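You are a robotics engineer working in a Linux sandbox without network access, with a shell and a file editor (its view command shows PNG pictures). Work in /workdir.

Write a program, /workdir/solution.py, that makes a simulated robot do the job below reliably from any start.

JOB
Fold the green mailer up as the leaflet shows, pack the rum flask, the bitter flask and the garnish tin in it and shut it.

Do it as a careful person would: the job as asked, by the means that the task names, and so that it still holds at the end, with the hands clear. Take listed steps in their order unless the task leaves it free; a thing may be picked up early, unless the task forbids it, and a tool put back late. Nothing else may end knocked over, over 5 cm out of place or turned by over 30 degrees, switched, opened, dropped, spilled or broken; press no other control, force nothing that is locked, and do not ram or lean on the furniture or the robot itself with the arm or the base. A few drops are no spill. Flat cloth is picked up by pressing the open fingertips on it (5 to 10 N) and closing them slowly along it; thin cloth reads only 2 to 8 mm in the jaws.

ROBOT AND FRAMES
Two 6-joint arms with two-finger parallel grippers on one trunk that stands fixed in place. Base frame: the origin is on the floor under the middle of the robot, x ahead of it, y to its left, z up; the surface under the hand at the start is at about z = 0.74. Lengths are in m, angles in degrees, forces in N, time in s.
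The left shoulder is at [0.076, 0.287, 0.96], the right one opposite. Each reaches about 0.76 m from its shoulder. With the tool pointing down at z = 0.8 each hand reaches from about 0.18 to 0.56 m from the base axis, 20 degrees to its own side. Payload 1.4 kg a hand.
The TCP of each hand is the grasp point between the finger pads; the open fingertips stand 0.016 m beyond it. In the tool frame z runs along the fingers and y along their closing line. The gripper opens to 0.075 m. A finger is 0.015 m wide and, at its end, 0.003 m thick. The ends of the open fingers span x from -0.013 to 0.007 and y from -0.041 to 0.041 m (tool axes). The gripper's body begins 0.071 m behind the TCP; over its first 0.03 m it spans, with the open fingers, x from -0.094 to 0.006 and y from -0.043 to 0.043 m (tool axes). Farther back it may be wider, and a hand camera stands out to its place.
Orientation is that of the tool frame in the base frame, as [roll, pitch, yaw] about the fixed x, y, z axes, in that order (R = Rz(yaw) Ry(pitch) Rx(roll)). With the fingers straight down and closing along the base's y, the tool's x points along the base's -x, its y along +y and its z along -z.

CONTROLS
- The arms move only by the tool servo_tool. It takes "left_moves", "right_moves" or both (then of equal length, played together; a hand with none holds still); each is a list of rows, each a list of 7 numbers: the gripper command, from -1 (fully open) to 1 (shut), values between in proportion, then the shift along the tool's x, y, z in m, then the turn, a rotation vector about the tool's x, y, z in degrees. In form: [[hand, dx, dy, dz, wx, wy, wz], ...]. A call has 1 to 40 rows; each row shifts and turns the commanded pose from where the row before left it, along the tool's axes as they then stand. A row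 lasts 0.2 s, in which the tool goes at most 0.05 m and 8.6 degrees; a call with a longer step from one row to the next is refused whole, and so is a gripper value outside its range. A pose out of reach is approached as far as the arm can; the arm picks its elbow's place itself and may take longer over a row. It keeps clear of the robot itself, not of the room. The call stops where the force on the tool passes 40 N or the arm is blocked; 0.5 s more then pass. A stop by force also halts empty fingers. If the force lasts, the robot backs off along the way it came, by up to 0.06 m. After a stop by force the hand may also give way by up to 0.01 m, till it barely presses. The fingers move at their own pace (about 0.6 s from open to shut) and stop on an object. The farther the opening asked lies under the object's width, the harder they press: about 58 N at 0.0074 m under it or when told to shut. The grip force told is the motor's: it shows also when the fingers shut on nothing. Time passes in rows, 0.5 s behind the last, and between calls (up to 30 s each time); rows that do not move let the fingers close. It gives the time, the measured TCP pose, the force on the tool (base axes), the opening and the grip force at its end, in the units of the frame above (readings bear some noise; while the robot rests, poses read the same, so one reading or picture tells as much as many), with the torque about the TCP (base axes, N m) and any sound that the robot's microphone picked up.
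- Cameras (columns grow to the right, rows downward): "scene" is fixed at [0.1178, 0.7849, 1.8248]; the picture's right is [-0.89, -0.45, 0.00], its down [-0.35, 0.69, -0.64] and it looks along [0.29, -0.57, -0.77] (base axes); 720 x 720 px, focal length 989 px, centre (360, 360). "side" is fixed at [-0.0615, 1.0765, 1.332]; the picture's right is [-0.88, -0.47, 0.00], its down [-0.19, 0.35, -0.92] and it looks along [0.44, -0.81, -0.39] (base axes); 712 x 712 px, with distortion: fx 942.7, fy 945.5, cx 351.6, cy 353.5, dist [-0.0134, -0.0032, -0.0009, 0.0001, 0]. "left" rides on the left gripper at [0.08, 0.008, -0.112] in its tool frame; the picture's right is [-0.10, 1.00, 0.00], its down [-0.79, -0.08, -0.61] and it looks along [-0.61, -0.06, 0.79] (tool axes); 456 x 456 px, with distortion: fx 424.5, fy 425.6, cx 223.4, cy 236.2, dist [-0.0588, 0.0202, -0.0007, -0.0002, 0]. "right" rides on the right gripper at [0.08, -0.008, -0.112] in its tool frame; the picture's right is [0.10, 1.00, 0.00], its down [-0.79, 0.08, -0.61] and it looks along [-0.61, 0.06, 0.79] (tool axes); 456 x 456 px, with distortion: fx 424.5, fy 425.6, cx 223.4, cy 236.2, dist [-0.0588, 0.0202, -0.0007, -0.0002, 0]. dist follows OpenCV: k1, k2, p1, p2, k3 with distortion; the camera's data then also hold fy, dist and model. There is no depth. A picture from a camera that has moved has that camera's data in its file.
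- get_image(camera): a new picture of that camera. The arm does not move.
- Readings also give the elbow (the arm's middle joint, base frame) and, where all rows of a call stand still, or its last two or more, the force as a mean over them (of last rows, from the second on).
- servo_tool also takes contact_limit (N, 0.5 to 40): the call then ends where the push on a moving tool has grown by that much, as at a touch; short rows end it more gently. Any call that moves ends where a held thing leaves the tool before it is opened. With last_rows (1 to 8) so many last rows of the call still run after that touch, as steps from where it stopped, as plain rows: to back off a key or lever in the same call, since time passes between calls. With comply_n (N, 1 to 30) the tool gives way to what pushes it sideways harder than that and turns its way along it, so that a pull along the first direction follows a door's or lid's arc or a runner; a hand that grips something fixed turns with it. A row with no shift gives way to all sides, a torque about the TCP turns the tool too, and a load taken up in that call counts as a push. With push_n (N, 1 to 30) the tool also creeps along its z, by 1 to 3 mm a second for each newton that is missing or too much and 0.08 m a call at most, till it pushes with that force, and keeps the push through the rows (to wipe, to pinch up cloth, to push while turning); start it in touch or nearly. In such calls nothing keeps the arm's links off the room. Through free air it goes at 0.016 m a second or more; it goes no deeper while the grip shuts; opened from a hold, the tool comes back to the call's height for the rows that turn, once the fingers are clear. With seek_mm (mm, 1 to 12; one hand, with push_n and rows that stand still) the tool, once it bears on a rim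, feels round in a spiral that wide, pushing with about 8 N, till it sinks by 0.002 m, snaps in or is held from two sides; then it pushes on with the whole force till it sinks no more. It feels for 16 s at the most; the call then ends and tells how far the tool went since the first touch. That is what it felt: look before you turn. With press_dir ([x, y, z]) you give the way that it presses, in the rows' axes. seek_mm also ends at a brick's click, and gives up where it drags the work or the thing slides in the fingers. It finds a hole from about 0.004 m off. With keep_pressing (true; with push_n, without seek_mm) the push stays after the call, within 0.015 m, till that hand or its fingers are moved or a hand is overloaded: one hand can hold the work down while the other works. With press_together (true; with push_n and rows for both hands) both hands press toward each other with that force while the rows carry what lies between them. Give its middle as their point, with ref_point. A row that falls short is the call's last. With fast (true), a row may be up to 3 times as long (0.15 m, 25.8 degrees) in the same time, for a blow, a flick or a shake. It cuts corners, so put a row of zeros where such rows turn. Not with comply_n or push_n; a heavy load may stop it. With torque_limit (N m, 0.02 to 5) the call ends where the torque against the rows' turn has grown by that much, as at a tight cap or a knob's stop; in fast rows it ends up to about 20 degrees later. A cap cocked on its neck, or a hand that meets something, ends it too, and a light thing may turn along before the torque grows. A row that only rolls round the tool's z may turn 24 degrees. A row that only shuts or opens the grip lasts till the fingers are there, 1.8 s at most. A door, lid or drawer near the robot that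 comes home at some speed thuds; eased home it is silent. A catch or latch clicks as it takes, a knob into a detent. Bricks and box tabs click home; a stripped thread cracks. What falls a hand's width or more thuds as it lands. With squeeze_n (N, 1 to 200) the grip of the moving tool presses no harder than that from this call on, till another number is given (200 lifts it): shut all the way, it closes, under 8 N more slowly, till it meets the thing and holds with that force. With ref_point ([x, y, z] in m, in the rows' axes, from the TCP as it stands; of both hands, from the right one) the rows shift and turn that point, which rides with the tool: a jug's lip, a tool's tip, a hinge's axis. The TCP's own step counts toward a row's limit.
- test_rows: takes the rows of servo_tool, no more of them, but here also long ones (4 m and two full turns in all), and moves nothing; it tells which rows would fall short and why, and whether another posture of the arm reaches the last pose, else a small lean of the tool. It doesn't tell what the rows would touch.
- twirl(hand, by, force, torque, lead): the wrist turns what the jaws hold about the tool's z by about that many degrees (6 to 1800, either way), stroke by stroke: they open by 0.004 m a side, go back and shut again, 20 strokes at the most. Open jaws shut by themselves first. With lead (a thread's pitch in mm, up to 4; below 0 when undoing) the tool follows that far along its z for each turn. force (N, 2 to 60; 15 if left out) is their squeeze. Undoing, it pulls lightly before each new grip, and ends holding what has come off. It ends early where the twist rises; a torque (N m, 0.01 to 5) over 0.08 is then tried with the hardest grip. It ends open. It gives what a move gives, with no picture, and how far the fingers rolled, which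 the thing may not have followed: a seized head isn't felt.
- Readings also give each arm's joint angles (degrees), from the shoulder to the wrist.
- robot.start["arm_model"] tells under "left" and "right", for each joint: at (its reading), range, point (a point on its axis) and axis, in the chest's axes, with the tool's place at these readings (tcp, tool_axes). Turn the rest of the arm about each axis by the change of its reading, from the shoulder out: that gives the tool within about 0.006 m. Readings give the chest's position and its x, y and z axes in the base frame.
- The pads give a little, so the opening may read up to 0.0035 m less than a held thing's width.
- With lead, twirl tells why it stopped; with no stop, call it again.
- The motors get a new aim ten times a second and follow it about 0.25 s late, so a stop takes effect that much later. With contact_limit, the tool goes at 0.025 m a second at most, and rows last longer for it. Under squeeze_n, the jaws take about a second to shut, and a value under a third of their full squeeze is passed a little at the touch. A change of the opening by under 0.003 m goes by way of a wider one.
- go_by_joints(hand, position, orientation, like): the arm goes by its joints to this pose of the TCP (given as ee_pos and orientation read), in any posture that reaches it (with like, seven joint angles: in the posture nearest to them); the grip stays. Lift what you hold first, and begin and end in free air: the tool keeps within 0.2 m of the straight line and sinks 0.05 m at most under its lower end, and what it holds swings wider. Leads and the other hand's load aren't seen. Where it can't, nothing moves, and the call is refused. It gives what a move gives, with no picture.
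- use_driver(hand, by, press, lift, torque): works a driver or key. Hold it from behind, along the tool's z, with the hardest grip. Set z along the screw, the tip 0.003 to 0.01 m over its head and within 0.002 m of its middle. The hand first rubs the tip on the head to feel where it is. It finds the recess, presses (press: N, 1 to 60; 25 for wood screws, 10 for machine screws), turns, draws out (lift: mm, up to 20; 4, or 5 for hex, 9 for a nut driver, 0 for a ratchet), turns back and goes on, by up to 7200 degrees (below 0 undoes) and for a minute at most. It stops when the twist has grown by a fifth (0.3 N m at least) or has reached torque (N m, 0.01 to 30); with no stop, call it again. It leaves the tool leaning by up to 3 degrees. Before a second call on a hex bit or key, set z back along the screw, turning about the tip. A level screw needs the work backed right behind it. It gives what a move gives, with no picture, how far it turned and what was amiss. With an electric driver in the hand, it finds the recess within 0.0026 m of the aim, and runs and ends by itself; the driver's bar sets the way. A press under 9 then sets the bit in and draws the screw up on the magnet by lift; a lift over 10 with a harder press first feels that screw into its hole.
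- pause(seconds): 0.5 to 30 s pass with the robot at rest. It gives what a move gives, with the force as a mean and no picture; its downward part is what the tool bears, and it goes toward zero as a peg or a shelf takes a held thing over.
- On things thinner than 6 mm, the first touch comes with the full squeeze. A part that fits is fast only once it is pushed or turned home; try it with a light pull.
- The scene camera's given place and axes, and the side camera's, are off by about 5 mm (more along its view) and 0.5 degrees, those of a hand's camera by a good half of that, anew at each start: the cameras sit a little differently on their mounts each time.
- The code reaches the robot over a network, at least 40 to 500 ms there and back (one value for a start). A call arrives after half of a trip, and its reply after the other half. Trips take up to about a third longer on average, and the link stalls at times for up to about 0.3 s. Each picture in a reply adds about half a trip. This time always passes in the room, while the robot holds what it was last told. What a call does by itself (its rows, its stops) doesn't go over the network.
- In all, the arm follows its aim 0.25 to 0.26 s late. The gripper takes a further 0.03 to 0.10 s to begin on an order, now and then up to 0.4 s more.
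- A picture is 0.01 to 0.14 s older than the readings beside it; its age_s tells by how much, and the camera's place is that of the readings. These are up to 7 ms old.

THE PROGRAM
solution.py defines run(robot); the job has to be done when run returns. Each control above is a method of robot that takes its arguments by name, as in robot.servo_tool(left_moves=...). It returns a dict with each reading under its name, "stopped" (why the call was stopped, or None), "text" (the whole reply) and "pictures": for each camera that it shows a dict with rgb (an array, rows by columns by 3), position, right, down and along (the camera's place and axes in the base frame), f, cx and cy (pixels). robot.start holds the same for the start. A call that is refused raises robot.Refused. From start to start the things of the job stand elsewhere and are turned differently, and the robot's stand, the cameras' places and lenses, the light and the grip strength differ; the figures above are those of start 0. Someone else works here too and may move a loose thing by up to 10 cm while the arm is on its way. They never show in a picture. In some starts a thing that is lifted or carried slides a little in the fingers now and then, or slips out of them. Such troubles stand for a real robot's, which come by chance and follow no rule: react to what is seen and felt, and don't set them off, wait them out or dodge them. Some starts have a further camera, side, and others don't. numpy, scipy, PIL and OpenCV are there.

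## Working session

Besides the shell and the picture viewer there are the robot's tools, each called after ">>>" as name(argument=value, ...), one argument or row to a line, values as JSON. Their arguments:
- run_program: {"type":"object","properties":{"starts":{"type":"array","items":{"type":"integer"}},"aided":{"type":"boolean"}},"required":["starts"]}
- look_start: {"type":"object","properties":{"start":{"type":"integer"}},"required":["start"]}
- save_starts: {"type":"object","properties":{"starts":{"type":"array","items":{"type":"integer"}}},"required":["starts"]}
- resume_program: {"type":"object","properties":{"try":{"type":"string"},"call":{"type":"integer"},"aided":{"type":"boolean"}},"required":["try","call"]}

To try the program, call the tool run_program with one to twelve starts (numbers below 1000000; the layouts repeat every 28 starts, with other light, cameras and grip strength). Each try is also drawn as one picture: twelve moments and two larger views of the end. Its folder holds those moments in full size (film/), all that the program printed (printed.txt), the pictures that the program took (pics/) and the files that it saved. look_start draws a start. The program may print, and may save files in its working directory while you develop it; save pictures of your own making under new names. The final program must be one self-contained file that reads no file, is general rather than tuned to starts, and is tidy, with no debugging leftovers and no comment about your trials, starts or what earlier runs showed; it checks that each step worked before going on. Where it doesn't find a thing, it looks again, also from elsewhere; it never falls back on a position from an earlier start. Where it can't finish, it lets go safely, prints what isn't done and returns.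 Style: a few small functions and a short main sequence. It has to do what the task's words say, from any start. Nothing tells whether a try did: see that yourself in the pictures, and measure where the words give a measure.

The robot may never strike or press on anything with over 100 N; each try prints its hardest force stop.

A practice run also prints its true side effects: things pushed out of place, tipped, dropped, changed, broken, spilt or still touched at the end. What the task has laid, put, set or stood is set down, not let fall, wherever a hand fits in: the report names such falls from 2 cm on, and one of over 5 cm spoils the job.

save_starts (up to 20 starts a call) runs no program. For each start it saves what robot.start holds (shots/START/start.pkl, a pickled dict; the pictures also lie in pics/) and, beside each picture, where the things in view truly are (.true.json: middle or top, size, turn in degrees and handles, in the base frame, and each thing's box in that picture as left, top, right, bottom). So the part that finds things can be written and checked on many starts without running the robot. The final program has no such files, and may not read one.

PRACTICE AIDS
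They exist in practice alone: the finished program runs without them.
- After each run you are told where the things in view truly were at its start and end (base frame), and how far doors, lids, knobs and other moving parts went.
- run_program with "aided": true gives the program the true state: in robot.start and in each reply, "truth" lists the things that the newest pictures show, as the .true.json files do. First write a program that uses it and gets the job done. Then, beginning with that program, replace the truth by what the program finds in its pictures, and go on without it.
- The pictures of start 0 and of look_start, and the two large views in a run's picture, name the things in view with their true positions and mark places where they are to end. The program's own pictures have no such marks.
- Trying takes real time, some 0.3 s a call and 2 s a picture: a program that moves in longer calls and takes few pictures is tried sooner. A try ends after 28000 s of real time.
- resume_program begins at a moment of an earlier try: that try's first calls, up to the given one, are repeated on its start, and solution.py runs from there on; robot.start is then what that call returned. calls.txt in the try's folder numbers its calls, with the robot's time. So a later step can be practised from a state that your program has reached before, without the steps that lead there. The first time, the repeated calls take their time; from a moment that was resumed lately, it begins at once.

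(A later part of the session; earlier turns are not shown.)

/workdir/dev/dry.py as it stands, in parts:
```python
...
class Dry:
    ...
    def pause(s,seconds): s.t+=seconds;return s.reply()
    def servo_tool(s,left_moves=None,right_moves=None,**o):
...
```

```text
truly, parts that move: green mailer left inner wall turns from 90 (shut) to 0 (open) degrees: 0 at the start, -0.1 to 0.7 on the way, 0.6 at the end; green mailer left back ear turns from 90 (shut) to 0 (open) degrees: 0 at the start, -63.9 to 0.1 on the way, -33 at the end; green mailer left wall top turns from 90 (shut) to 0 (open) degrees: 0 at the start, -0.1 to 1.1 on the way, 0.4 at the end; green mailer left lid wing turns from 90 (shut) to 0 (open) degrees: 0 at the start, 0 to 0.3 on the way, 0.2 at the end; green mailer left outer wall turns from 90 (shut) to 0 (open) degrees: -0 at the start, -0.1 to 2.5 on the way, 0.1 at the end; green mailer left front ear turns from 90 (shut) to 0 (open) degrees: -0 at the start, -0 to 0.2 on the way, 0.1 at the end; green mailer back wall turns from 90 (shut) to 0 (open) degrees: -0 at the start, -0.1 to 157.8 on the way, 85.8 at the end; green mailer lid turns from 90 (shut) to 0 (open) degrees: -0 at the start, -0.6 to 10.4 on the way, 0.1 at the end
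While trying to roll the right wall: an arm fell short of its aim.
TROUBLE 9 the mailer cannot be brought into reach

start 8: the program ran to its end; ended at 1099 s after 545 calls; force stops 2, the hardest at 40 N; side effects: gift box front is still touched; picture: runs/064_start8/film.png
truly, at the start (base frame, m): green mailer middle [0.469, 0.047, 0.741], turned 117.0 degrees; rum flask middle [0.662, -0.298, 0.76], turned 165.0 degrees; green mailer inside top [0.466, 0.046, 0.743], turned 117.0 degrees; bitter flask middle [0.573, -0.274, 0.76], turned 161.0 degrees; garnish tin middle [0.484, -0.25, 0.759], turned 168.0 degrees; green mailer right lid wing middle [0.264, 0.067, 0.741], turned to 0.0 degrees (shut 90.0, open 0.0); green mailer lid middle [0.314, -0.031, 0.741], turned to -0.0 degrees (shut 90.0, open 0.0); green mailer right back ear middle [0.338, 0.115, 0.741], turned to 0.0 degrees (shut 90.0, open 0.0); green mailer tuck flap middle [0.24, -0.068, 0.741], turned to -0.0 degrees (shut 90.0, open 0.0); green mailer back wall middle [0.391, 0.008, 0.741], turned to -0.0 degrees (shut 90.0, open 0.0); green mailer left lid wing middle [0.363, -0.13, 0.741], turned to 0.0 degrees (shut 90.0, open 0.0); green mailer right outer wall middle [0.411, 0.163, 0.741], turned to -0.0 degrees (shut 90.0, open 0.0); green mailer right wall top middle [0.395, 0.195, 0.741], turned to 0.0 degrees (shut 90.0, open 0.0); green mailer right inner wall middle [0.38, 0.225, 0.741], turned to 0.0 degrees (shut 90.0, open 0.0); green mailer left back ear middle [0.446, -0.099, 0.741], turned to 0.0 degrees (shut 90.0, open 0.0); green mailer right front ear middle [0.493, 0.193, 0.741], turned to -0.0 degrees (shut 90.0, open 0.0)
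truly, at the end (base frame, m): green mailer middle [0.386, 0.171, 0.741], turned -57.0 degrees; rum flask middle [0.361, 0.227, 0.753], turned 127.0 degrees; green mailer inside top [0.39, 0.173, 0.743], turned -57.0 degrees; bitter flask middle [0.427, 0.127, 0.753], turned 123.0 degrees; garnish tin middle [0.395, 0.178, 0.752], turned 124.0 degrees; green mailer left front ear middle [0.307, 0.233, 0.772], turned to 89.5 degrees (shut 90.0, open 0.0); green mailer front wall middle [0.338, 0.14, 0.773], turned to 88.2 degrees (shut 90.0, open 0.0); green mailer left inner wall middle [0.337, 0.248, 0.774], turned to 89.7 degrees (shut 90.0, open 0.0); green mailer left wall top middle [0.335, 0.251, 0.805], turned to 89.7 degrees (shut 90.0, open 0.0); green mailer left outer wall middle [0.333, 0.254, 0.773], turned to 89.6 degrees (shut 90.0, open 0.0); green mailer left back ear middle [0.361, 0.267, 0.771], turned to 89.5 degrees (shut 90.0, open 0.0); green mailer left lid wing middle [0.355, 0.281, 0.856], turned to 15.4 degrees (shut 90.0, open 0.0); green mailer back wall middle [0.433, 0.201, 0.773], turned to 91.2 degrees (shut 90.0, open 0.0); green mailer lid middle [0.419, 0.192, 0.857], turned to 15.6 degrees (shut 90.0, open 0.0); green mailer right front ear middle [0.411, 0.073, 0.772], turned to 89.5 degrees (shut 90.0, open 0.0); green mailer right inner wall middle [0.436, 0.094, 0.773], turned to 87.1 degrees (shut 90.0, open 0.0)
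truly, parts that move: green mailer right lid wing turns from 90 (shut) to 0 (open) degrees: 0 at the start, -3.3 to 16.4 on the way, 8.1 at the end; green mailer lid turns from 90 (shut) to 0 (open) degrees: -0 at the start, -0.1 to 30.9 on the way, 15.6 at the end; green mailer right back ear turns from 90 (shut) to 0 (open) degrees: 0 at the start, -58.4 to 161 on the way, 89.5 at the end; green mailer tuck flap turns from 90 (shut) to 0 (open) degrees: -0 at the start, -18.8 to 42.9 on the way, -1.7 at the end; green mailer back wall turns from 90 (shut) to 0 (open) degrees: -0 at the start, -0.1 to 121.8 on the way, 91.2 at the end; green mailer left lid wing turns from 90 (shut) to 0 (open) degrees: 0 at the start, -1.5 to 20.1 on the way, 15.4 at the end; green mailer right outer wall turns from 90 (shut) to 0 (open) degrees: -0 at the start, -0 to 90.4 on the way, 89.6 at the end; green mailer right wall top turns from 90 (shut) to 0 (open) degrees: 0 at the start, -0.1 to 98.1 on the way, 92.3 at the end
While trying to pack the goods: the rum flask has moved.
TROUBLE 15 could not fold the right wing

start 5: the program ran to its end; ended at 1393 s after 744 calls; force stops 8, the hardest at 58 N; side effects: none; picture: runs/064_start5/film.png
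truly, at the start (base frame, m): green mailer middle [0.351, 0.167, 0.741], turned -86.0 degrees; rum flask middle [0.523, -0.368, 0.76], turned 149.0 degrees; green mailer inside top [0.355, 0.167, 0.743], turned -86.0 degrees; bitter flask middle [0.444, -0.321, 0.76], turned 145.0 degrees; garnish tin middle [0.365, -0.274, 0.759], turned 152.0 degrees; green mailer right front ear middle [0.272, 0.041, 0.741], turned to -0.0 degrees (shut 90.0, open 0.0); green mailer front wall middle [0.263, 0.161, 0.741], turned to 0.0 degrees (shut 90.0, open 0.0); green mailer right outer wall middle [0.359, 0.037, 0.741], turned to -0.0 degrees (shut 90.0, open 0.0); green mailer right wall top middle [0.362, 0.002, 0.741], turned to 0.0 degrees (shut 90.0, open 0.0); green mailer right inner wall middle [0.364, -0.032, 0.741], turned to 0.0 degrees (shut 90.0, open 0.0); green mailer right back ear middle [0.445, 0.053, 0.741], turned to 0.0 degrees (shut 90.0, open 0.0); green mailer back wall middle [0.439, 0.172, 0.741], turned to -0.0 degrees (shut 90.0, open 0.0); green mailer left front ear middle [0.257, 0.281, 0.741], turned to -0.0 degrees (shut 90.0, open 0.0); green mailer left outer wall middle [0.343, 0.297, 0.741], turned to -0.0 degrees (shut 90.0, open 0.0); goods board middle [0.444, -0.321, 0.745], turned 59.0 degrees; green mailer right lid wing middle [0.533, 0.068, 0.741], turned to 0.0 degrees (shut 90.0, open 0.0)
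truly, at the end (base frame, m): green mailer middle [0.368, 0.168, 0.741], turned -56.0 degrees; rum flask middle [0.344, 0.222, 0.753], turned 123.0 degrees; green mailer inside top [0.371, 0.17, 0.743], turned -56.0 degrees; bitter flask middle [0.41, 0.123, 0.753], turned 126.0 degrees; garnish tin middle [0.372, 0.17, 0.752], turned 123.0 degrees; goods board middle [0.444, -0.321, 0.745], turned 59.0 degrees; green mailer left lid wing middle [0.357, 0.293, 0.86], turned to -0.3 degrees (shut 90.0, open 0.0); green mailer left wall top middle [0.315, 0.247, 0.804], turned to 92.7 degrees (shut 90.0, open 0.0); green mailer left back ear middle [0.341, 0.264, 0.771], turned to 89.5 degrees (shut 90.0, open 0.0); green mailer left outer wall middle [0.313, 0.25, 0.773], turned to 89.6 degrees (shut 90.0, open 0.0); green mailer left inner wall middle [0.317, 0.244, 0.773], turned to 86.6 degrees (shut 90.0, open 0.0); green mailer left front ear middle [0.288, 0.229, 0.773], turned to 89.5 degrees (shut 90.0, open 0.0); green mailer tuck flap middle [0.412, 0.198, 0.939], turned to 28.7 degrees (shut 90.0, open 0.0); green mailer lid middle [0.418, 0.202, 0.859], turned to -5.2 degrees (shut 90.0, open 0.0); green mailer back wall middle [0.414, 0.199, 0.773], turned to 90.6 degrees (shut 90.0, open 0.0); green mailer right front ear middle [0.394, 0.071, 0.773], turned to 89.5 degrees (shut 90.0, open 0.0)
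truly, parts that move: green mailer right front ear turns from 90 (shut) to 0 (open) degrees: -0 at the start, -0 to 159.5 on the way, 89.5 at the end; green mailer front wall turns from 90 (shut) to 0 (open) degrees: 0 at the start, 0 to 89.3 on the way, 87.9 at the end; green mailer right outer wall turns from 90 (shut) to 0 (open) degrees: -0 at the start, -0.2 to 90.4 on the way, 89.6 at the end; green mailer right wall top turns from 90 (shut) to 0 (open) degrees: 0 at the start, -0.1 to 98.4 on the way, 88.5 at the end; green mailer right inner wall turns from 90 (shut) to 0 (open) degrees: 0 at the start, -0.1 to 106.9 on the way, 90.8 at the end; green mailer right back ear turns from 90 (shut) to 0 (open) degrees: 0 at the start, -57.2 to 165.1 on the way, 89.5 at the end; green mailer back wall turns from 90 (shut) to 0 (open) degrees: -0 at the start, -0.9 to 156.6 on the way, 90.6 at the end; green mailer left front ear turns from 90 (shut) to 0 (open) degrees: -0 at the start, -0 to 170.5 on the way, 89.5 at the end
While trying to crease the front wall: stopped in row 5 (left hand): the force on the tool passed its limit at 40 N (the readings are from after the stop); the commanded pose is now the measured one.
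While trying to raise the back wall: stopped in row 4 (left hand): the force on the tool passed its limit at 40 N (the readings are from after the stop); the commanded pose is now the measured one.
While trying to stand the back wall up: stopped in row 7 (left hand): the force on the tool passed its limit at 49 N (the readings are from after the stop); the commanded pose is now the measured one.
While trying to fold the right wing: stopped in row 2 (left hand): the force on the tool passed its limit at 46 N (the readings are from after the stop); the commanded pose is now the measured one.
While trying to fold the right wing: stopped in row 2 (left hand): the force on the tool passed its limit at 58 N (the readings are from after the stop); the commanded pose is now the measured one.
While trying to fold the right wing: stopped in row 2 (left hand): the force on the tool passed its limit at 45 N (the readings are from after the stop); the commanded pose is now the measured one.
While trying to fold the right wing: stopped in row 2 (left hand): the force on the tool passed its limit at 40 N (the readings are from after the stop); the commanded pose is now the measured one.
While trying to fold the right wing: stopped in row 3 (left hand): the force on the tool passed its limit at 43 N (the readings are from after the stop); the commanded pose is now the measured one.
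TROUBLE 15 could not fold the right wing

start 10: the program ran to its end; ended at 436 s after 171 calls; force stops 0; side effects: none; picture: runs/064_start10/film.png
truly, at the start (base frame, m): green mailer middle [0.383, 0.12, 0.741], turned -52.0 degrees; rum flask middle [0.667, -0.275, 0.76], turned -171.0 degrees; green mailer inside top [0.386, 0.122, 0.743], turned -52.0 degrees; bitter flask middle [0.576, -0.289, 0.76], turned -175.0 degrees; garnish tin middle [0.485, -0.303, 0.759], turned -168.0 degrees; green mailer front wall middle [0.314, 0.066, 0.741], turned to 0.0 degrees (shut 90.0, open 0.0); green mailer left front ear middle [0.241, 0.161, 0.741], turned to -0.0 degrees (shut 90.0, open 0.0); green mailer right front ear middle [0.388, -0.028, 0.741], turned to -0.0 degrees (shut 90.0, open 0.0); green mailer left outer wall middle [0.303, 0.222, 0.741], turned to -0.0 degrees (shut 90.0, open 0.0); green mailer right outer wall middle [0.463, 0.017, 0.741], turned to -0.0 degrees (shut 90.0, open 0.0); green mailer left wall top middle [0.282, 0.25, 0.741], turned to -0.0 degrees (shut 90.0, open 0.0); green mailer right wall top middle [0.484, -0.01, 0.741], turned to 0.0 degrees (shut 90.0, open 0.0); green mailer back wall middle [0.452, 0.174, 0.741], turned to -0.0 degrees (shut 90.0, open 0.0); green mailer left inner wall middle [0.261, 0.277, 0.741], turned to 0.0 degrees (shut 90.0, open 0.0); green mailer right inner wall middle [0.505, -0.037, 0.741], turned to 0.0 degrees (shut 90.0, open 0.0); green mailer left back ear middle [0.378, 0.268, 0.741], turned to 0.0 degrees (shut 90.0, open 0.0)
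truly, at the end (base frame, m): green mailer middle [0.39, 0.156, 0.741], turned -62.0 degrees; rum flask middle [0.38, 0.155, 0.753], turned -62.0 degrees; green mailer inside top [0.394, 0.158, 0.743], turned -62.0 degrees; bitter flask middle [0.356, 0.206, 0.753], turned -60.0 degrees; garnish tin middle [0.414, 0.105, 0.752], turned -61.0 degrees; green mailer left inner wall middle [0.295, 0.331, 0.742], turned to 0.0 degrees (shut 90.0, open 0.0); green mailer left wall top middle [0.312, 0.301, 0.742], turned to -0.0 degrees (shut 90.0, open 0.0); green mailer left outer wall middle [0.328, 0.27, 0.742], turned to 0.1 degrees (shut 90.0, open 0.0); green mailer left back ear middle [0.409, 0.303, 0.742], turned to 0.2 degrees (shut 90.0, open 0.0); green mailer left front ear middle [0.266, 0.225, 0.764], turned to 0.0 degrees (shut 90.0, open 0.0); green mailer left lid wing middle [0.491, 0.336, 0.742], turned to 0.1 degrees (shut 90.0, open 0.0); goods board middle [0.577, -0.29, 0.745], turned 99.0 degrees; green mailer right front ear middle [0.38, 0.014, 0.764], turned to 0.0 degrees (shut 90.0, open 0.0); green mailer right inner wall middle [0.485, -0.019, 0.742], turned to -0.0 degrees (shut 90.0, open 0.0); green mailer right wall top middle [0.469, 0.011, 0.742], turned to -0.0 degrees (shut 90.0, open 0.0); green mailer back wall middle [0.468, 0.198, 0.741], turned to -0.0 degrees (shut 90.0, open 0.0)
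truly, parts that move: green mailer front wall turns from 90 (shut) to 0 (open) degrees: 0 at the start, 0 to 86.7 on the way, 49.2 at the end; green mailer left front ear turns from 90 (shut) to 0 (open) degrees: -0 at the start, -0 to -0 on the way, 0 at the end; green mailer right front ear turns from 90 (shut) to 0 (open) degrees: -0 at the start, -0 to -0 on the way, 0 at the end; green mailer left outer wall turns from 90 (shut) to 0 (open) degrees: -0 at the start, -0 to 0.4 on the way, 0.1 at the end; green mailer right outer wall turns from 90 (shut) to 0 (open) degrees: -0 at the start, -0 to 0.4 on the way, 0 at the end; green mailer left wall top turns from 90 (shut) to 0 (open) degrees: -0 at the start, -0.1 to -0 on the way, -0 at the end; green mailer right wall top turns from 90 (shut) to 0 (open) degrees: 0 at the start, 0 to 0 on the way, -0 at the end; green mailer back wall turns from 90 (shut) to 0 (open) degrees: -0 at the start, -0 to 3 on the way, -0 at the end

start 21: the program ran to its end; ended at 470 s after 258 calls; force stops 0; side effects: none; picture: runs/064_start21/film.png
truly, at the start (base frame, m): green mailer middle [0.473, 0.105, 0.741], turned -113.0 degrees; rum flask middle [0.67, -0.257, 0.76], turned 176.0 degrees; green mailer inside top [0.476, 0.103, 0.743], turned -113.0 degrees; bitter flask middle [0.578, -0.251, 0.76], turned 172.0 degrees; garnish tin middle [0.486, -0.245, 0.759], turned 179.0 degrees; green mailer right front ear middle [0.347, 0.028, 0.741], turned to -0.0 degrees (shut 90.0, open 0.0); green mailer right inner wall middle [0.396, -0.079, 0.741], turned to 0.0 degrees (shut 90.0, open 0.0); green mailer front wall middle [0.392, 0.139, 0.741], turned to 0.0 degrees (shut 90.0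, open 0.0); green mailer right wall top middle [0.409, -0.047, 0.741], turned to 0.0 degrees (shut 90.0, open 0.0); green mailer right outer wall middle [0.423, -0.015, 0.741], turned to -0.0 degrees (shut 90.0, open 0.0); green mailer right back ear middle [0.506, -0.039, 0.741], turned to 0.0 degrees (shut 90.0, open 0.0); goods board middle [0.578, -0.251, 0.745], turned 86.0 degrees; green mailer left front ear middle [0.439, 0.249, 0.741], turned to -0.0 degrees (shut 90.0, open 0.0); green mailer right lid wing middle [0.592, -0.064, 0.741], turned to 0.0 degrees (shut 90.0, open 0.0); green mailer back wall middle [0.554, 0.071, 0.741], turned to -0.0 degrees (shut 90.0, open 0.0); green mailer left outer wall middle [0.523, 0.225, 0.741], turned to -0.0 degrees (shut 90.0, open 0.0)
truly, at the end (base frame, m): green mailer middle [0.396, 0.16, 0.741], turned -61.0 degrees; rum flask middle [0.397, 0.167, 0.753], turned 120.0 degrees; green mailer inside top [0.399, 0.162, 0.743], turned -61.0 degrees; bitter flask middle [0.371, 0.217, 0.753], turned 117.0 degrees; garnish tin middle [0.429, 0.117, 0.752], turned -61.0 degrees; green mailer left inner wall middle [0.298, 0.334, 0.742], turned to -0.0 degrees (shut 90.0, open 0.0); green mailer left wall top middle [0.315, 0.304, 0.742], turned to -0.0 degrees (shut 90.0, open 0.0); green mailer left outer wall middle [0.332, 0.273, 0.742], turned to 0.0 degrees (shut 90.0, open 0.0); green mailer left back ear middle [0.412, 0.307, 0.742], turned to 0.3 degrees (shut 90.0, open 0.0); green mailer left front ear middle [0.27, 0.227, 0.764], turned to -0.0 degrees (shut 90.0, open 0.0); green mailer left lid wing middle [0.494, 0.342, 0.742], turned to 0.1 degrees (shut 90.0, open 0.0); goods board middle [0.578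, -0.251, 0.745], turned 87.0 degrees; green mailer right front ear middle [0.388, 0.018, 0.764], turned to 0.1 degrees (shut 90.0, open 0.0); green mailer right inner wall middle [0.493, -0.014, 0.742], turned to -0.0 degrees (shut 90.0, open 0.0); green mailer right wall top middle [0.476, 0.016, 0.742], turned to -0.0 degrees (shut 90.0, open 0.0); green mailer back wall middle [0.472, 0.203, 0.741], turned to -0.0 degrees (shut 90.0, open 0.0)
truly, parts that move: green mailer right front ear turns from 90 (shut) to 0 (open) degrees: -0 at the start, -0 to 0.1 on the way, 0.1 at the end; green mailer right inner wall turns from 90 (shut) to 0 (open) degrees: 0 at the start, 0 to 0 on the way, -0 at the end; green mailer front wall turns from 90 (shut) to 0 (open) degrees: 0 at the start, 0 to 88.3 on the way, 49 at the end; green mailer right wall top turns from 90 (shut) to 0 (open) degrees: 0 at the start, 0 to 0 on the way, -0 at the end; green mailer right outer wall turns from 90 (shut) to 0 (open) degrees: -0 at the start, -0 to 0.3 on the way, 0 at the end; green mailer right back ear turns from 90 (shut) to 0 (open) degrees: 0 at the start, 0 to 0.1 on the way, 0.1 at the end; green mailer left front ear turns from 90 (shut) to 0 (open) degrees: -0 at the start, -0 to -0 on the way, -0 at the end; green mailer right lid wing turns from 90 (shut) to 0 (open) degrees: 0 at the start, 0 to 0.1 on the way, 0.1 at the end
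While trying to pack the goods: an arm fell short of its aim.
While trying to pack the goods: an arm fell short of its aim.
While trying to pack the goods: an arm fell short of its aim.
While trying to pack the goods: an arm fell short of its aim.

start 17: the program ran to its end; ended at 382 s after 183 calls; force stops 0; side effects: none; picture: runs/064_start17/film.png
truly, at the start (base frame, m): green mailer middle [0.386, 0.057, 0.741], turned -110.0 degrees; rum flask middle [0.626, -0.25, 0.76], turned 165.0 degrees; green mailer inside top [0.389, 0.055, 0.743], turned -110.0 degrees; bitter flask middle [0.537, -0.226, 0.76], turned 161.0 degrees; garnish tin middle [0.448, -0.203, 0.759], turned 168.0 degrees; green mailer right inner wall middle [0.317, -0.13, 0.741], turned to 0.0 degrees (shut 90.0, open 0.0); green mailer right wall top middle [0.329, -0.098, 0.741], turned to 0.0 degrees (shut 90.0, open 0.0); green mailer front wall middle [0.303, 0.087, 0.741], turned to 0.0 degrees (shut 90.0, open 0.0); green mailer right back ear middle [0.426, -0.086, 0.741], turned to 0.0 degrees (shut 90.0, open 0.0); green mailer right front ear middle [0.263, -0.026, 0.741], turned to -0.0 degrees (shut 90.0, open 0.0); green mailer right outer wall middle [0.341, -0.066, 0.741], turned to -0.0 degrees (shut 90.0, open 0.0); goods board middle [0.537, -0.226, 0.745], turned 75.0 degrees; green mailer right lid wing middle [0.512, -0.107, 0.741], turned to 0.0 degrees (shut 90.0, open 0.0); green mailer left front ear middle [0.346, 0.199, 0.741], turned to -0.0 degrees (shut 90.0, open 0.0); green mailer back wall middle [0.468, 0.026, 0.741], turned to -0.0 degrees (shut 90.0, open 0.0); green mailer left outer wall middle [0.43, 0.179, 0.741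], turned to -0.0 degrees (shut 90.0, open 0.0)
truly, at the end (base frame, m): green mailer middle [0.394, 0.163, 0.741], turned -60.0 degrees; rum flask middle [0.375, 0.221, 0.753], turned 118.0 degrees; green mailer inside top [0.397, 0.165, 0.743], turned -60.0 degrees; bitter flask middle [0.431, 0.119, 0.753], turned 119.0 degrees; garnish tin middle [0.399, 0.168, 0.752], turned 121.0 degrees; goods board middle [0.537, -0.226, 0.745], turned 75.0 degrees; green mailer left inner wall middle [0.294, 0.336, 0.742], turned to -0.0 degrees (shut 90.0, open 0.0); green mailer right front ear middle [0.387, 0.021, 0.764], turned to 0.0 degrees (shut 90.0, open 0.0); green mailer left wall top middle [0.311, 0.306, 0.742], turned to -0.0 degrees (shut 90.0, open 0.0); green mailer right inner wall middle [0.493, -0.009, 0.742], turned to -0.0 degrees (shut 90.0, open 0.0); green mailer right wall top middle [0.476, 0.021, 0.742], turned to -0.0 degrees (shut 90.0, open 0.0); green mailer left outer wall middle [0.329, 0.276, 0.742], turned to 0.0 degrees (shut 90.0, open 0.0); green mailer left front ear middle [0.267, 0.229, 0.764], turned to 0.1 degrees (shut 90.0, open 0.0); green mailer right outer wall middle [0.459, 0.051, 0.742], turned to 0.0 degrees (shut 90.0, open 0.0); green mailer left back ear middle [0.409, 0.311, 0.742], turned to 0.6 degrees (shut 90.0, open 0.0); green mailer front wall middle [0.326, 0.125, 0.765], turned to 47.6 degrees (shut 90.0, open 0.0)
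truly, parts that move: green mailer right inner wall turns from 90 (shut) to 0 (open) degrees: 0 at the start, 0 to 0 on the way, -0 at the end; green mailer right wall top turns from 90 (shut) to 0 (open) degrees: 0 at the start, 0 to 0 on the way, -0 at the end; green mailer front wall turns from 90 (shut) to 0 (open) degrees: 0 at the start, 0 to 88.2 on the way, 47.6 at the end; green mailer right back ear turns from 90 (shut) to 0 (open) degrees: 0 at the start, 0 to 0.2 on the way, 0.2 at the end; green mailer right front ear turns from 90 (shut) to 0 (open) degrees: -0 at the start, -0 to 0.1 on the way, 0 at the end; green mailer right outer wall turns from 90 (shut) to 0 (open) degrees: -0 at the start, -0.1 to 0.3 on the way, 0 at the end; green mailer right lid wing turns from 90 (shut) to 0 (open) degrees: 0 at the start, 0 to 0.1 on the way, 0.1 at the end; green mailer left front ear turns from 90 (shut) to 0 (open) degrees: -0 at the start, -0 to 0.1 on the way, 0.1 at the end

start 23: the program ran to its end; ended at 368 s after 171 calls; force stops 5, the hardest at 50 N; side effects: none; picture: runs/064_start23/film.png
truly, at the start (base frame, m): green mailer middle [0.43, 0.259, 0.741], turned -86.0 degrees; rum flask middle [0.396, -0.161, 0.76], turned 20.0 degrees; green mailer inside top [0.434, 0.259, 0.743], turned -86.0 degrees; bitter flask middle [0.482, -0.13, 0.76], turned 16.0 degrees; garnish tin middle [0.569, -0.098, 0.759], turned 23.0 degrees; green mailer front wall middle [0.342, 0.253, 0.741], turned to 0.0 degrees (shut 90.0, open 0.0); green mailer right front ear middle [0.353, 0.133, 0.741], turned to -0.0 degrees (shut 90.0, open 0.0); green mailer left front ear middle [0.334, 0.372, 0.741], turned to -0.0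 degrees (shut 90.0, open 0.0); green mailer right outer wall middle [0.44, 0.13, 0.741], turned to -0.0 degrees (shut 90.0, open 0.0); green mailer right wall top middle [0.442, 0.095, 0.741], turned to 0.0 degrees (shut 90.0, open 0.0); green mailer left outer wall middle [0.42, 0.389, 0.741], turned to -0.0 degrees (shut 90.0, open 0.0); green mailer back wall middle [0.518, 0.266, 0.741], turned to -0.0 degrees (shut 90.0, open 0.0); green mailer right inner wall middle [0.445, 0.061, 0.741], turned to 0.0 degrees (shut 90.0, open 0.0); green mailer left wall top middle [0.417, 0.424, 0.741], turned to 0.0 degrees (shut 90.0, open 0.0); green mailer right back ear middle [0.525, 0.146, 0.741], turned to 0.0 degrees (shut 90.0, open 0.0); green mailer left back ear middle [0.507, 0.385, 0.741], turned to 0.0 degrees (shut 90.0, open 0.0)
truly, at the end (base frame, m): green mailer middle [0.428, 0.254, 0.742], turned -86.0 degrees; rum flask middle [0.396, -0.161, 0.76], turned 20.0 degrees; green mailer inside top [0.432, 0.254, 0.743], turned -86.0 degrees; bitter flask middle [0.482, -0.13, 0.76], turned 16.0 degrees; garnish tin middle [0.569, -0.098, 0.759], turned 23.0 degrees; goods board middle [0.482, -0.13, 0.745], turned -70.0 degrees; green mailer left front ear middle [0.333, 0.367, 0.749], turned to 0.0 degrees (shut 90.0, open 0.0); green mailer left inner wall middle [0.413, 0.453, 0.742], turned to -0.0 degrees (shut 90.0, open 0.0); green mailer left wall top middle [0.415, 0.418, 0.742], turned to -0.0 degrees (shut 90.0, open 0.0); green mailer right inner wall middle [0.444, 0.056, 0.742], turned to -0.0 degrees (shut 90.0, open 0.0); green mailer left outer wall middle [0.418, 0.384, 0.742], turned to 0.1 degrees (shut 90.0, open 0.0); green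 mailer right wall top middle [0.441, 0.09, 0.742], turned to -0.0 degrees (shut 90.0, open 0.0); green mailer right front ear middle [0.352, 0.128, 0.749], turned to 0.0 degrees (shut 90.0, open 0.0); green mailer front wall middle [0.342, 0.247, 0.749], turned to 14.4 degrees (shut 90.0, open 0.0); green mailer right outer wall middle [0.438, 0.124, 0.742], turned to 0.0 degrees (shut 90.0, open 0.0)
truly, parts that move: green mailer front wall turns from 90 (shut) to 0 (open) degrees: 0 at the start, 0 to 15 on the way, 14.4 at the end; green mailer right front ear turns from 90 (shut) to 0 (open) degrees: -0 at the start, -0 to -0 on the way, 0 at the end; green mailer left front ear turns from 90 (shut) to 0 (open) degrees: -0 at the start, -0 to -0 on the way, 0 at the end; green mailer right outer wall turns from 90 (shut) to 0 (open) degrees: -0 at the start, -0 to 0.2 on the way, 0 at the end; green mailer right wall top turns from 90 (shut) to 0 (open) degrees: 0 at the start, 0 to 0 on the way, -0 at the end; green mailer left outer wall turns from 90 (shut) to 0 (open) degrees: -0 at the start, -0 to 0.1 on the way, 0.1 at the end; green mailer back wall turns from 90 (shut) to 0 (open) degrees: -0 at the start, -0.1 to -0 on the way, -0 at the end; green mailer right inner wall turns from 90 (shut) to 0 (open) degrees: 0 at the start, 0 to 0 on the way, -0 at the end
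While trying to crease the front wall: stopped in row 4 (left hand): the force on the tool passed its limit at 43 N (the readings are from after the stop); the commanded pose is now the measured one.
While trying to crease the front wall: stopped in row 6 (left hand): the force on the tool passed its limit at 42 N (the readings are from after the stop); the commanded pose is now the measured one.
While trying to crease the front wall: stopped in row 4 (left hand): the force on the tool passed its limit at 45 N (the readings are from after the stop); the commanded pose is now the measured one.
While trying to crease the front wall: stopped in row 4 (left hand): the force on the tool passed its limit at 50 N (the readings are from after the stop); the commanded pose is now the measured one.
While trying to crease the front wall: stopped in row 4 (left hand): the force on the tool passed its limit at 45 N (the readings are from after the stop); the commanded pose is now the measured one.
TROUBLE 2 could not crease the front wall

start 22: the program ran to its end; ended at 405 s after 189 calls; force stops 0; side effects: none; picture: runs/064_start22/film.png
truly, at the start (base frame, m): green mailer middle [0.417, 0.207, 0.741], turned -105.0 degrees; rum flask middle [0.667, -0.187, 0.76], turned 180.0 degrees; green mailer inside top [0.421, 0.206, 0.743], turned -105.0 degrees; bitter flask middle [0.575, -0.186, 0.76], turned 176.0 degrees; garnish tin middle [0.483, -0.186, 0.759], turned -177.0 degrees; green mailer front wall middle [0.332, 0.23, 0.741], turned to 0.0 degrees (shut 90.0, open 0.0); green mailer right front ear middle [0.303, 0.114, 0.741], turned to -0.0 degrees (shut 90.0, open 0.0); green mailer right outer wall middle [0.384, 0.082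, 0.741], turned to -0.0 degrees (shut 90.0, open 0.0); green mailer right wall top middle [0.375, 0.048, 0.741], turned to 0.0 degrees (shut 90.0, open 0.0); green mailer left front ear middle [0.364, 0.346, 0.741], turned to -0.0 degrees (shut 90.0, open 0.0); green mailer back wall middle [0.502, 0.185, 0.741], turned to -0.0 degrees (shut 90.0, open 0.0); green mailer right back ear middle [0.47, 0.069, 0.741], turned to 0.0 degrees (shut 90.0, open 0.0); green mailer left outer wall middle [0.45, 0.333, 0.741], turned to -0.0 degrees (shut 90.0, open 0.0); green mailer right inner wall middle [0.366, 0.015, 0.741], turned to 0.0 degrees (shut 90.0, open 0.0); green mailer left wall top middle [0.459, 0.367, 0.741], turned to 0.0 degrees (shut 90.0, open 0.0); green mailer left back ear middle [0.531, 0.301, 0.741], turned to 0.0 degrees (shut 90.0, open 0.0)
truly, at the end (base frame, m): green mailer middle [0.381, 0.166, 0.741], turned -60.0 degrees; rum flask middle [0.385, 0.168, 0.753], turned 120.0 degrees; green mailer inside top [0.384, 0.168, 0.743], turned -60.0 degrees; bitter flask middle [0.358, 0.218, 0.753], turned 118.0 degrees; garnish tin middle [0.415, 0.116, 0.752], turned 121.0 degrees; green mailer left inner wall middle [0.28, 0.338, 0.742], turned to 0.0 degrees (shut 90.0, open 0.0); goods board middle [0.575, -0.186, 0.745], turned 90.0 degrees; green mailer right front ear middle [0.375, 0.024, 0.765], turned to 0.0 degrees (shut 90.0, open 0.0); green mailer left wall top middle [0.298, 0.308, 0.742], turned to -0.0 degrees (shut 90.0, open 0.0); green mailer right inner wall middle [0.481, -0.006, 0.742], turned to -0.0 degrees (shut 90.0, open 0.0); green mailer left outer wall middle [0.315, 0.278, 0.742], turned to 0.0 degrees (shut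 90.0, open 0.0); green mailer left front ear middle [0.255, 0.231, 0.765], turned to 0.1 degrees (shut 90.0, open 0.0); green mailer right wall top middle [0.464, 0.024, 0.742], turned to -0.1 degrees (shut 90.0, open 0.0); green mailer right outer wall middle [0.446, 0.054, 0.742], turned to 0.1 degrees (shut 90.0, open 0.0); green mailer left back ear middle [0.395, 0.313, 0.742], turned to 0.1 degrees (shut 90.0, open 0.0); green mailer front wall middle [0.314, 0.127, 0.765], turned to 49.9 degrees (shut 90.0, open 0.0)
truly, parts that move: green mailer front wall turns from 90 (shut) to 0 (open) degrees: 0 at the start, 0 to 88.3 on the way, 49.9 at the end; green mailer right front ear turns from 90 (shut) to 0 (open) degrees: -0 at the start, -0 to 0.1 on the way, 0 at the end; green mailer right outer wall turns from 90 (shut) to 0 (open) degrees: -0 at the start, -0 to 0.3 on the way, 0.1 at the end; green mailer right wall top turns from 90 (shut) to 0 (open) degrees: 0 at the start, -0.1 to 0 on the way, -0.1 at the end; green mailer left front ear turns from 90 (shut) to 0 (open) degrees: -0 at the start, -0 to 0.1 on the way, 0.1 at the end; green mailer back wall turns from 90 (shut) to 0 (open) degrees: -0 at the start, -0.8 to 2 on the way, 0 at the end; green mailer right back ear turns from 90 (shut) to 0 (open) degrees: 0 at the start, 0 to 0.2 on the way, 0.2 at the end; green mailer left outer wall turns from 90 (shut) to 0 (open) degrees: -0 at the start, -0 to 0.6 on the way, 0 at the end
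```

```bash
cd /workdir; cat /tmp/load.txt | awk '{printf "%s/%s/%s ",$1,$2,$3}'; pkill -f "sleep 120"; echo; head -42 runs/064_start0/log.txt | cut -c1-190; echo; head -36 runs/064_start23/log.txt | cut -c1-190
```

```text
02:40:31/1.44/346 02:42:31/0.91/961 02:44:31/4.55/1259 02:46:31/4.71/1304 02:48:31/2.85/1297 02:50:31/1.64/1254 02:52:31/1.25/1093 02:54:31/1.01/941 02:56:31/0.77/848 02:58:31/0.71/846 03:00:31/0.54/842 03:02:31/0.63/767 03:04:31/0.41/703 03:06:31/0.34/677 03:08:31/0.32/699 03:10:31/0.31/704 03:12:31/0.45/637 03:14:31/0.27/516 03:16:31/0.23/526 03:18:31/0.23/460 03:20:31/0.08/439 03:22:31/0.26/438 
moved [ 0.  0.  0.  0. -0.  0.] 0.98 431 [11, 11]
adjust [  2.85 -14.87  -8.09   0.26  -0.91   0.06] [-3.13  0.85  0.53  4.2  -0.57 -0.82 -0.22 -0.03  0.06 -2.19 -1.56  2.71] [ 2.3   0.25 -0.06 -2.69 -0.6  -0.05  0.26 -0.17 -0.07 -2.57  0.7
world [ 0.   0.   3.1 -3.6 -6.   0. ] 139.9
#56  l[-144 -432 182]e[1 1 -2]F[2 -1 0]w75.0 
== stage 1 find the goods call 57 t 147
spot -55 0.72 [ 0.503 -0.161  0.75 ] 0.74
spot 55 0.78 [ 0.594 -0.15   0.75 ] 0.85
spot 0 0.86 [ 0.685 -0.13   0.75 ] 0.9
== stage 2 crease the front wall call 60 t 150
#61 ratchet:29 l[35 -90 59]e[0 -3 -1]F[-1 2 0]w75.0 
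  look ratchet:30 v3 n711 sh0.96 err[0.2 1.8 -0.3] fr:0>0(1)/0
#65 ratchet:34 l[35 -88 10]e[0 0 2]F[1 -1 2]w75.0 
#66 ratchet:35 l[35 -88 3]e[0 -1 4]F[3 -7 21]w74.5 
#67 ratchet:36 l[36 -92 1]e[1 -5 2]F[4 1 31]w74.5 
#68 ratchet:37 l[35 -97 0]e[0 -12 1]F[4 -5 30]w58.7 box[0 -5 0|0 0 0] 
#69 ratchet:39 l[37 -77 17]e[2 -4 -4]F[-2 -6 9]w44.3 box[0 -3 1|0 0 0] 
#70 ratchet:40 l[37 -89 27]e[2 -15 7]F[0 1 9]w73.9 box[0 -3 0|0 0 0] 
#71 ratchet:41 l[35 -88 29]e[0 0 -1]F[0 1 -3]w75.4 
  look ratchet:43 v3 n661 sh0.95 err[0.2 1.9 -0.3] fr:7>0(1)/0
#75 ratchet:34 l[36 -88 9]e[1 0 0]F[0 0 3]w75.4 
#76 ratchet:35 l[35 -89 3]e[0 -1 4]F[4 -7 23]w74.2 
#77 ratchet:36 l[36 -91 1]e[1 -3 0]F[4 2 25]w74.7 
#78 ratchet:37 l[36 -88 2]e[1 -3 1]F[2 -2 26]w66.7 box[0 -3 1|0 0 0] 
#79 ratchet:39 l[37 -83 26]e[2 -7 2]F[0 -5 1]w50.6 fr=16 stopped in row 8 (left hand): the held thing left the tool; the commanded pose is now the measured one
#80 ratchet:39 l[37 -71 16]e[2 5 -7]F[0 -6 9]w43.8 
#81 ratchet:40 l[37 -84 26]e[2 -6 4]F[0 2 10]w74.3 
#82 ratchet:41 l[35 -83 24]e[0 5 -6]F[1 2 -1]w74.9 
  look ratchet:43 v3 n627 sh0.95 err[0.5 1.8 -0.3] fr:7>17(1)/16
#86 ratchet:34 l[35 -82 5]e[0 6 -4]F[1 1 9]w74.8 
#87 ratchet:35 l[35 -85 0]e[0 2 2]F[5 1 30]w74.7 
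#88 ratchet:36 l[35 -83 5]e[0 4 5]F[3 0 21]w74.3 stopped in row 3 (left hand): the force on the tool passed its limit at 44 N (the readings are from after the stop); the commanded pose is no
While trying to crease the front wall: stopped in row 3 (left hand): the force on the tool passed its limit at 44 N (the readings are from after the stop); the commanded pose is now the meas
#89 get_clear:20 l[35 -83 4]e[0 0 0]F[4 1 22]w74.3 
#90 get_clear:21 l[35 -93 87]e[0 -6 -7]F[0 1 -2]w75.2 
#91 get_clear:20 r[450 142 190]e[0 0 0]F[-1 -1 0]w74.6 
#92 get_clear:21 r[477 147 272]e[1 1 0]F[0 -1 -2]w74.6 
#93  l[-148 -438 183]e[-1 -2 -2]F[1 1 -1]w75.2 
#94  r[466 140 187]e[-1 1 2]F[0 1 1]w74.6 
  look  v3 n969 sh0.98 err[0.3 0.4 -0.2] fr:17>17(1)/16
#98 ratchet:29 l[35 -91 53]e[0 -3 -7]F[0 3 0]w75.2 
  look ratchet:30 v3 n636 sh0.96 err[-0.1 1.6 -0.3] fr:17>17(1)/16
#102 ratchet:34 l[35 -92 5]e[0 -5 -4]F[-1 -1 5]w75.2 

moved [ 0.   0.  -0.1 -0.3  0.   0. ] 0.99 425 [12, 12]
adjust [-2.8  13.83  9.49  0.18 -0.6  -0.7 ] [ 2.83  0.21 -0.42 -2.32  1.11 -0.33 -0.27 -0.13 -0.15  2.06  0.73 -5.69] [-3.02  0.49 -0.45  4.2  -0.43  1.53 -0.13  0.05  0.03  1.31  0.26  2.1
world [ 0.   0.  -2.8 -3.1  5.5  0. ] 133.9
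#56  l[-324 -296 184]e[-1 1 0]F[-3 1 1]w75.1 
== stage 1 find the goods call 57 t 142
spot -55 0.72 [ 0.387 -0.183  0.75 ] 0.82
spot 55 0.82 [ 0.475 -0.156  0.75 ] 0.9
spot 0 0.87 [ 0.561 -0.121  0.75 ] 0.64
== stage 2 crease the front wall call 60 t 145
#61 ratchet:29 l[26 -88 65]e[-9 -1 5]F[0 0 1]w75.1 
#62 ratchet:29 l[36 -87 59]e[1 0 -1]F[-1 3 -1]w75.1 
  look ratchet:30 v3 n579 sh0.96 err[-0.6 2.8 0.0] fr:0>1(1)/0
#66 ratchet:34 l[37 -86 8]e[2 1 -1]F[1 -1 2]w75.1 box[1 -3 0|0 0 0] 
#67 ratchet:35 l[38 -87 3]e[3 0 4]F[-8 -1 17]w75.0 box[1 -3 0|0 0 0] 
#68 ratchet:36 l[35 -90 2]e[0 -3 2]F[-10 1 29]w74.7 box[1 -3 1|0 0 0] 
#69 ratchet:37 l[36 -93 1]e[1 -8 2]F[-8 -3 27]w59.2 box[2 -5 1|0 0 0] 
#70 ratchet:39 l[33 -76 17]e[-2 -3 -5]F[0 -3 10]w44.8 box[2 -5 1|0 0 0] 
#71 ratchet:40 l[34 -88 26]e[-1 -14 6]F[-2 0 9]w74.4 box[2 -5 1|0 0 0] 
#72 ratchet:41 l[35 -88 28]e[0 -1 -2]F[0 2 0]w75.0 
  look ratchet:43 v3 n546 sh0.96 err[-1.4 3.1 0.1] fr:8>1(1)/0
#76 ratchet:34 l[36 -88 8]e[1 0 0]F[1 -1 2]w75.0 box[1 -3 1|0 0 0] 
#77 ratchet:35 l[36 -88 3]e[1 -1 4]F[-10 -1 21]w74.8 box[1 -3 1|0 0 0] 
#78 ratchet:36 l[34 -89 2]e[-1 -2 1]F[-7 2 23]w74.7 box[1 -3 1|0 0 0] 
#79 ratchet:37 l[34 -89 1]e[-1 -4 0]F[-3 -5 22]w65.6 box[1 -4 1|0 0 0] 
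#80 ratchet:39 l[36 -81 25]e[1 -5 2]F[0 3 -1]w48.4 fr=15 box[1 -3 0|0 0 0] stopped in row 8 (left hand): the held thing left the tool; the commanded pose is now the measured one
#81 ratchet:39 l[32 -76 17]e[-3 -1 -6]F[2 -5 12]w44.5 box[1 -3 0|0 0 0] 
#82 ratchet:40 l[33 -88 27]e[-2 -11 5]F[-1 1 12]w74.2 box[1 -3 0|0 0 0] 
#83 ratchet:41 l[32 -85 24]e[-3 3 -6]F[0 2 0]w74.7 
  look ratchet:43 v3 n522 sh0.97 err[-1.2 2.8 0.2] fr:8>16(1)/14
#87 ratchet:34 l[31 -86 4]e[-4 2 -4]F[-1 -1 5]w74.8 box[1 -3 0|0 0 0] 
#88 ratchet:35 l[33 -88 2]e[-2 -1 3]F[-15 -1 29]w74.5 box[1 -3 0|0 0 0] 
#89 ratchet:36 l[34 -92 4]e[-1 -5 5]F[-1 1 9]w74.8 box[1 -3 0|0 0 0] stopped in row 4 (left hand): the force on the tool passed its limit at 43 N (the readings are from after the stop); the 
While trying to crease the front wall: stopped in row 4 (left hand): the force on the tool passed its limit at 43 N (the readings are from after the stop); the commanded pose is now the meas
#90 get_clear:20 l[34 -92 4]e[0 0 0]F[-5 -2 10]w74.8 box[1 -3 0|0 0 0] 
#91 get_clear:21 l[16 -95 86]e[0 0 -5]F[0 0 -2]w74.8 box[1 -3 0|0 0 0] 
#92 get_clear:20 r[513 -177 186]e[0 0 0]F[-1 0 1]w74.9 box[1 -3 0|0 0 0] 
```

```bash
cd /workdir; cp solution.py /tmp/stub.py; cat > solution.py <<'E'
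import numpy as np
def run(robot):
    r=robot.servo_tool(left_moves=[[-1,0.01,0,0,0,0,0]]);print(list(r.keys()));print(r['text'][:900])
    r=robot.test_rows(left_moves=[[-1,0,0,0,0,0,0]]);print(list(r.keys()));print(r['text'])
    r=robot.test_rows(left_moves=[[-1,0,0,1.0,0,0,0]]);print(r['text'])
    r=robot.pause(seconds=.5);t=r['clock']
    r=robot.go_by_joints(hand='left',position=r['left_ee_pos'],orientation=r['left_orientation']);print(r['clock']-t,r['text'][:500])
E
for s in 19 5; do grep -n "stopped\|While" runs/064_start$s/log.txt | grep -v "^.*While" | cut -c1-130 | head -24; echo; done
```

```text
51:#114 pinch:100 l[-34 -77 23]e[1 5 -4]F[0 3 -2]w22.6 fr=57 stopped in row 12 (left hand): the held thing left the tool; the comm
53:#116 pinch:101 l[-30 -63 33]e[5 -5 -6]F[-1 2 1]w4.0 fr=83 bk=3 box[3 -4 4|-3 0 1] stopped in row 9 (left hand): the held thing 
54:#117 pinch:101 l[-30 -59 34]e[5 -1 -4]F[-1 1 1]w3.8 box[3 0 4|-4 0 1] stopped in row 2 (left hand): the held thing left the too
114:#195 pinch:101 l[-37 -56 33]e[-2 2 -5]F[5 -3 0]w3.7 fr=82 bk=52 box[1 2 3|-3 0 0] stopped in row 9 (left hand): the held thing
115:#196 pinch:101 l[-37 -55 33]e[-2 3 -5]F[3 -1 0]w3.0 bk=50 box[1 3 4|-4 0 0] stopped in row 2 (left hand): the held thing left 
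135:#222 overbend_back:101 r[116 39 67]e[16 70 -24]F[-5 6 -4]w0.2 bk=65 rwing=2 box[-11 -41 0|0 0 -14] stopped in row 10 (right ha
149:#239 pinch:100 l[-34 -77 23]e[1 5 -4]F[0 0 1]w22.1 fr=61 bk=55 stopped in row 6 (left hand): the held thing left the tool; the
151:#241 pinch:101 l[-29 -62 35]e[6 -4 -4]F[0 0 0]w3.3 fr=83 bk=51 box[3 -4 4|-5 0 1] stopped in row 9 (left hand): the held thing
171:#267 overbend_back:101 r[108 104 83]e[8 135 -8]F[1 -3 -6]w0.0 box[-9 -9 0|0 0 -2] stopped in row 6 (right hand): the force on 
185:#284 pinch:100 l[-38 -78 20]e[-3 4 -8]F[0 -1 0]w19.3 fr=64 bk=56 box[0 -5 0|0 0 0] stopped in row 5 (left hand): the held thin
187:#286 pinch:101 l[-31 -63 34]e[4 -4 -4]F[0 -1 0]w3.8 fr=81 bk=52 box[6 -4 6|-6 0 1] stopped in row 9 (left hand): the held thin
208:#313 overbend_back:101 r[106 33 106]e[6 64 15]F[-2 3 -4]w0.1 bk=71 box[-4 -45 1|0 0 -18] stopped in row 12 (right hand): the f
221:#329 pinch:98 l[-38 -84 19]e[-3 1 -4]F[-1 2 -2]w30.2 box[-2 -3 0|0 0 1] stopped in row 4 (left hand): the held thing left the 
223:#331 pinch:100 l[-35 -81 24]e[0 1 -3]F[2 -2 1]w25.1 bk=54 box[-1 3 0|0 0 0] stopped in row 4 (left hand): the held thing left 
224:#332 pinch:100 l[-36 -76 26]e[-1 6 -1]F[-2 3 -2]w22.8 fr=57 box[-1 4 0|0 0 0] stopped in row 1 (left hand): the held thing lef
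226:#334 pinch:101 l[-37 -61 35]e[-2 -3 -3]F[-1 1 0]w3.9 fr=84 bk=52 box[-4 -2 2|-3 0 0] stopped in row 9 (left hand): the held th
248:#362 overbend_back:103 r[88 -12 7]e[16 -7 -27]F[6 -7 -4]w0.2 fr=50 stopped in row 8 (right hand): the force on the tool passed
267:#385 overbend_back:106 r[73 85 64]e[1 0 -2]F[-4 6 -2]w0.1 bk=98 lid=14 stopped in row 15 (right hand): the force on the tool p

39:#98 ratchet:37 l[-36 -89 2]e[-1 -4 1]F[0 -1 2]w64.4 box[-1 -4 0|0 0 0] stopped in row 5 (left hand): the force on the tool pass
89:#163 pinch:100 l[-36 -77 20]e[-1 5 -7]F[0 0 0]w22.7 fr=61 box[-3 -4 0|0 0 0] stopped in row 8 (left hand): the held thing left 
90:#164 pinch:100 l[-36 -77 22]e[-1 5 -5]F[1 -1 0]w19.2 box[-2 -3 1|0 0 0] stopped in row 2 (left hand): the held thing left the t
108:#188 pinch:100 l[-33 -78 23]e[2 4 -4]F[0 -2 -1]w22.3 fr=56 stopped in row 6 (left hand): the held thing left the tool; the com
110:#190 pinch:101 l[-34 -57 33]e[1 2 -5]F[-1 0 0]w3.6 fr=83 bk=2 box[-3 2 3|-2 0 0] stopped in row 9 (left hand): the held thing 
126:#212 pinch:100 l[-35 -78 22]e[0 4 -6]F[-4 2 1]w22.5 fr=60 box[-3 -3 0|0 0 0] stopped in row 8 (left hand): the held thing left
128:#214 pinch:101 l[-34 -55 34]e[1 3 -4]F[0 0 0]w4.1 fr=81 bk=3 box[-2 3 4|-3 0 0] stopped in row 9 (left hand): the held thing l
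165:#263 pinch:100 l[-34 -77 22]e[1 5 -6]F[-1 0 0]w18.7 fr=63 box[-3 -3 0|0 0 0] stopped in row 7 (left hand): the held thing left
167:#265 pinch:101 l[-33 -65 32]e[2 -6 -6]F[-2 0 1]w4.5 fr=81 bk=2 box[-2 -5 3|-3 0 0] stopped in row 7 (left hand): the held thin
168:#266 pinch:101 l[-34 -57 33]e[1 1 -5]F[-2 1 0]w3.5 box[-3 1 4|-3 0 0] stopped in row 4 (left hand): the held thing left the to
186:#290 pinch:101 l[-34 -54 34]e[1 4 -4]F[0 -1 3]w3.3 fr=81 bk=4 box[-2 4 4|-4 0 0] stopped in row 9 (left hand): the held thing 
204:#314 raise_back:62 l[-30 295 6]e[0 23 1]F[2 4 -3]w0.0 stopped in row 4 (left hand): the force on the tool passed its limit at 
247:#367 release:122 l[-40 -74 2]e[-3 0 11]F[3 -2 13]w51.8 fr=49 box[0 7 0|0 0 0] stopped in row 7 (left hand): the force on the t
279:#407 pinch:100 l[-46 -79 23]e[-1 2 -4]F[0 -1 2]w24.1 fr=54 bk=92 lid=-4 box[3 1 0|0 0 0] stopped in row 6 (left hand): the hel
281:#409 pinch:101 l[-47 -63 34]e[-2 -5 -4]F[-1 1 0]w4.2 fr=84 bk=89 box[0 -4 1|-2 0 1] stopped in row 9 (left hand): the held thi
282:#410 pinch:101 l[-49 -62 34]e[-4 -4 -4]F[0 2 0]w3.6 box[1 -4 1|-1 0 0] stopped in row 2 (left hand): the held thing left the t
283:#411 pinch:101 l[-48 -59 34]e[-3 0 -4]F[0 2 1]w3.6 bk=86 box[2 0 2|-2 0 0] stopped in row 2 (left hand): the held thing left t
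390:#540 roll_side:169 l[-79 7 27]e[-1 11 11]F[2 3 -2]w57.7 lfrE=91 louter=89 ltop=98 linner=29 box[-2 8 0|0 0 -1] stopped in row 
419:#575 pinch:101 l[-35 -59 36]e[0 -1 -3]F[0 0 -1]w3.1 box[-1 -4 -1|0 0 0] stopped in row 3 (left hand): the held thing left the 
485:#653 pinch:108 l[-52 -61 28]e[-7 -3 3]F[-10 -5 20]w2.4 box[0 -3 -1|1 0 0] stopped in row 2 (left hand): the force on the tool 
503:#674 pinch:108 l[-52 -60 26]e[-7 -3 3]F[-12 -5 21]w2.1 box[1 -3 -1|0 0 -1] stopped in row 2 (left hand): the force on the tool
520:#694 pinch:108 l[-53 -59 25]e[-8 -1 0]F[-2 -3 10]w2.1 stopped in row 2 (left hand): the force on the tool passed its limit at 
534:#711 pinch:101 l[-51 -59 37]e[-6 -1 -1]F[-2 -3 0]w3.7 stopped in row 4 (left hand): the held thing left the tool; the commande
538:#715 pinch:108 l[-52 -60 34]e[-7 -3 3]F[-9 -4 19]w2.4 stopped in row 2 (left hand): the force on the tool passed its limit at 
```

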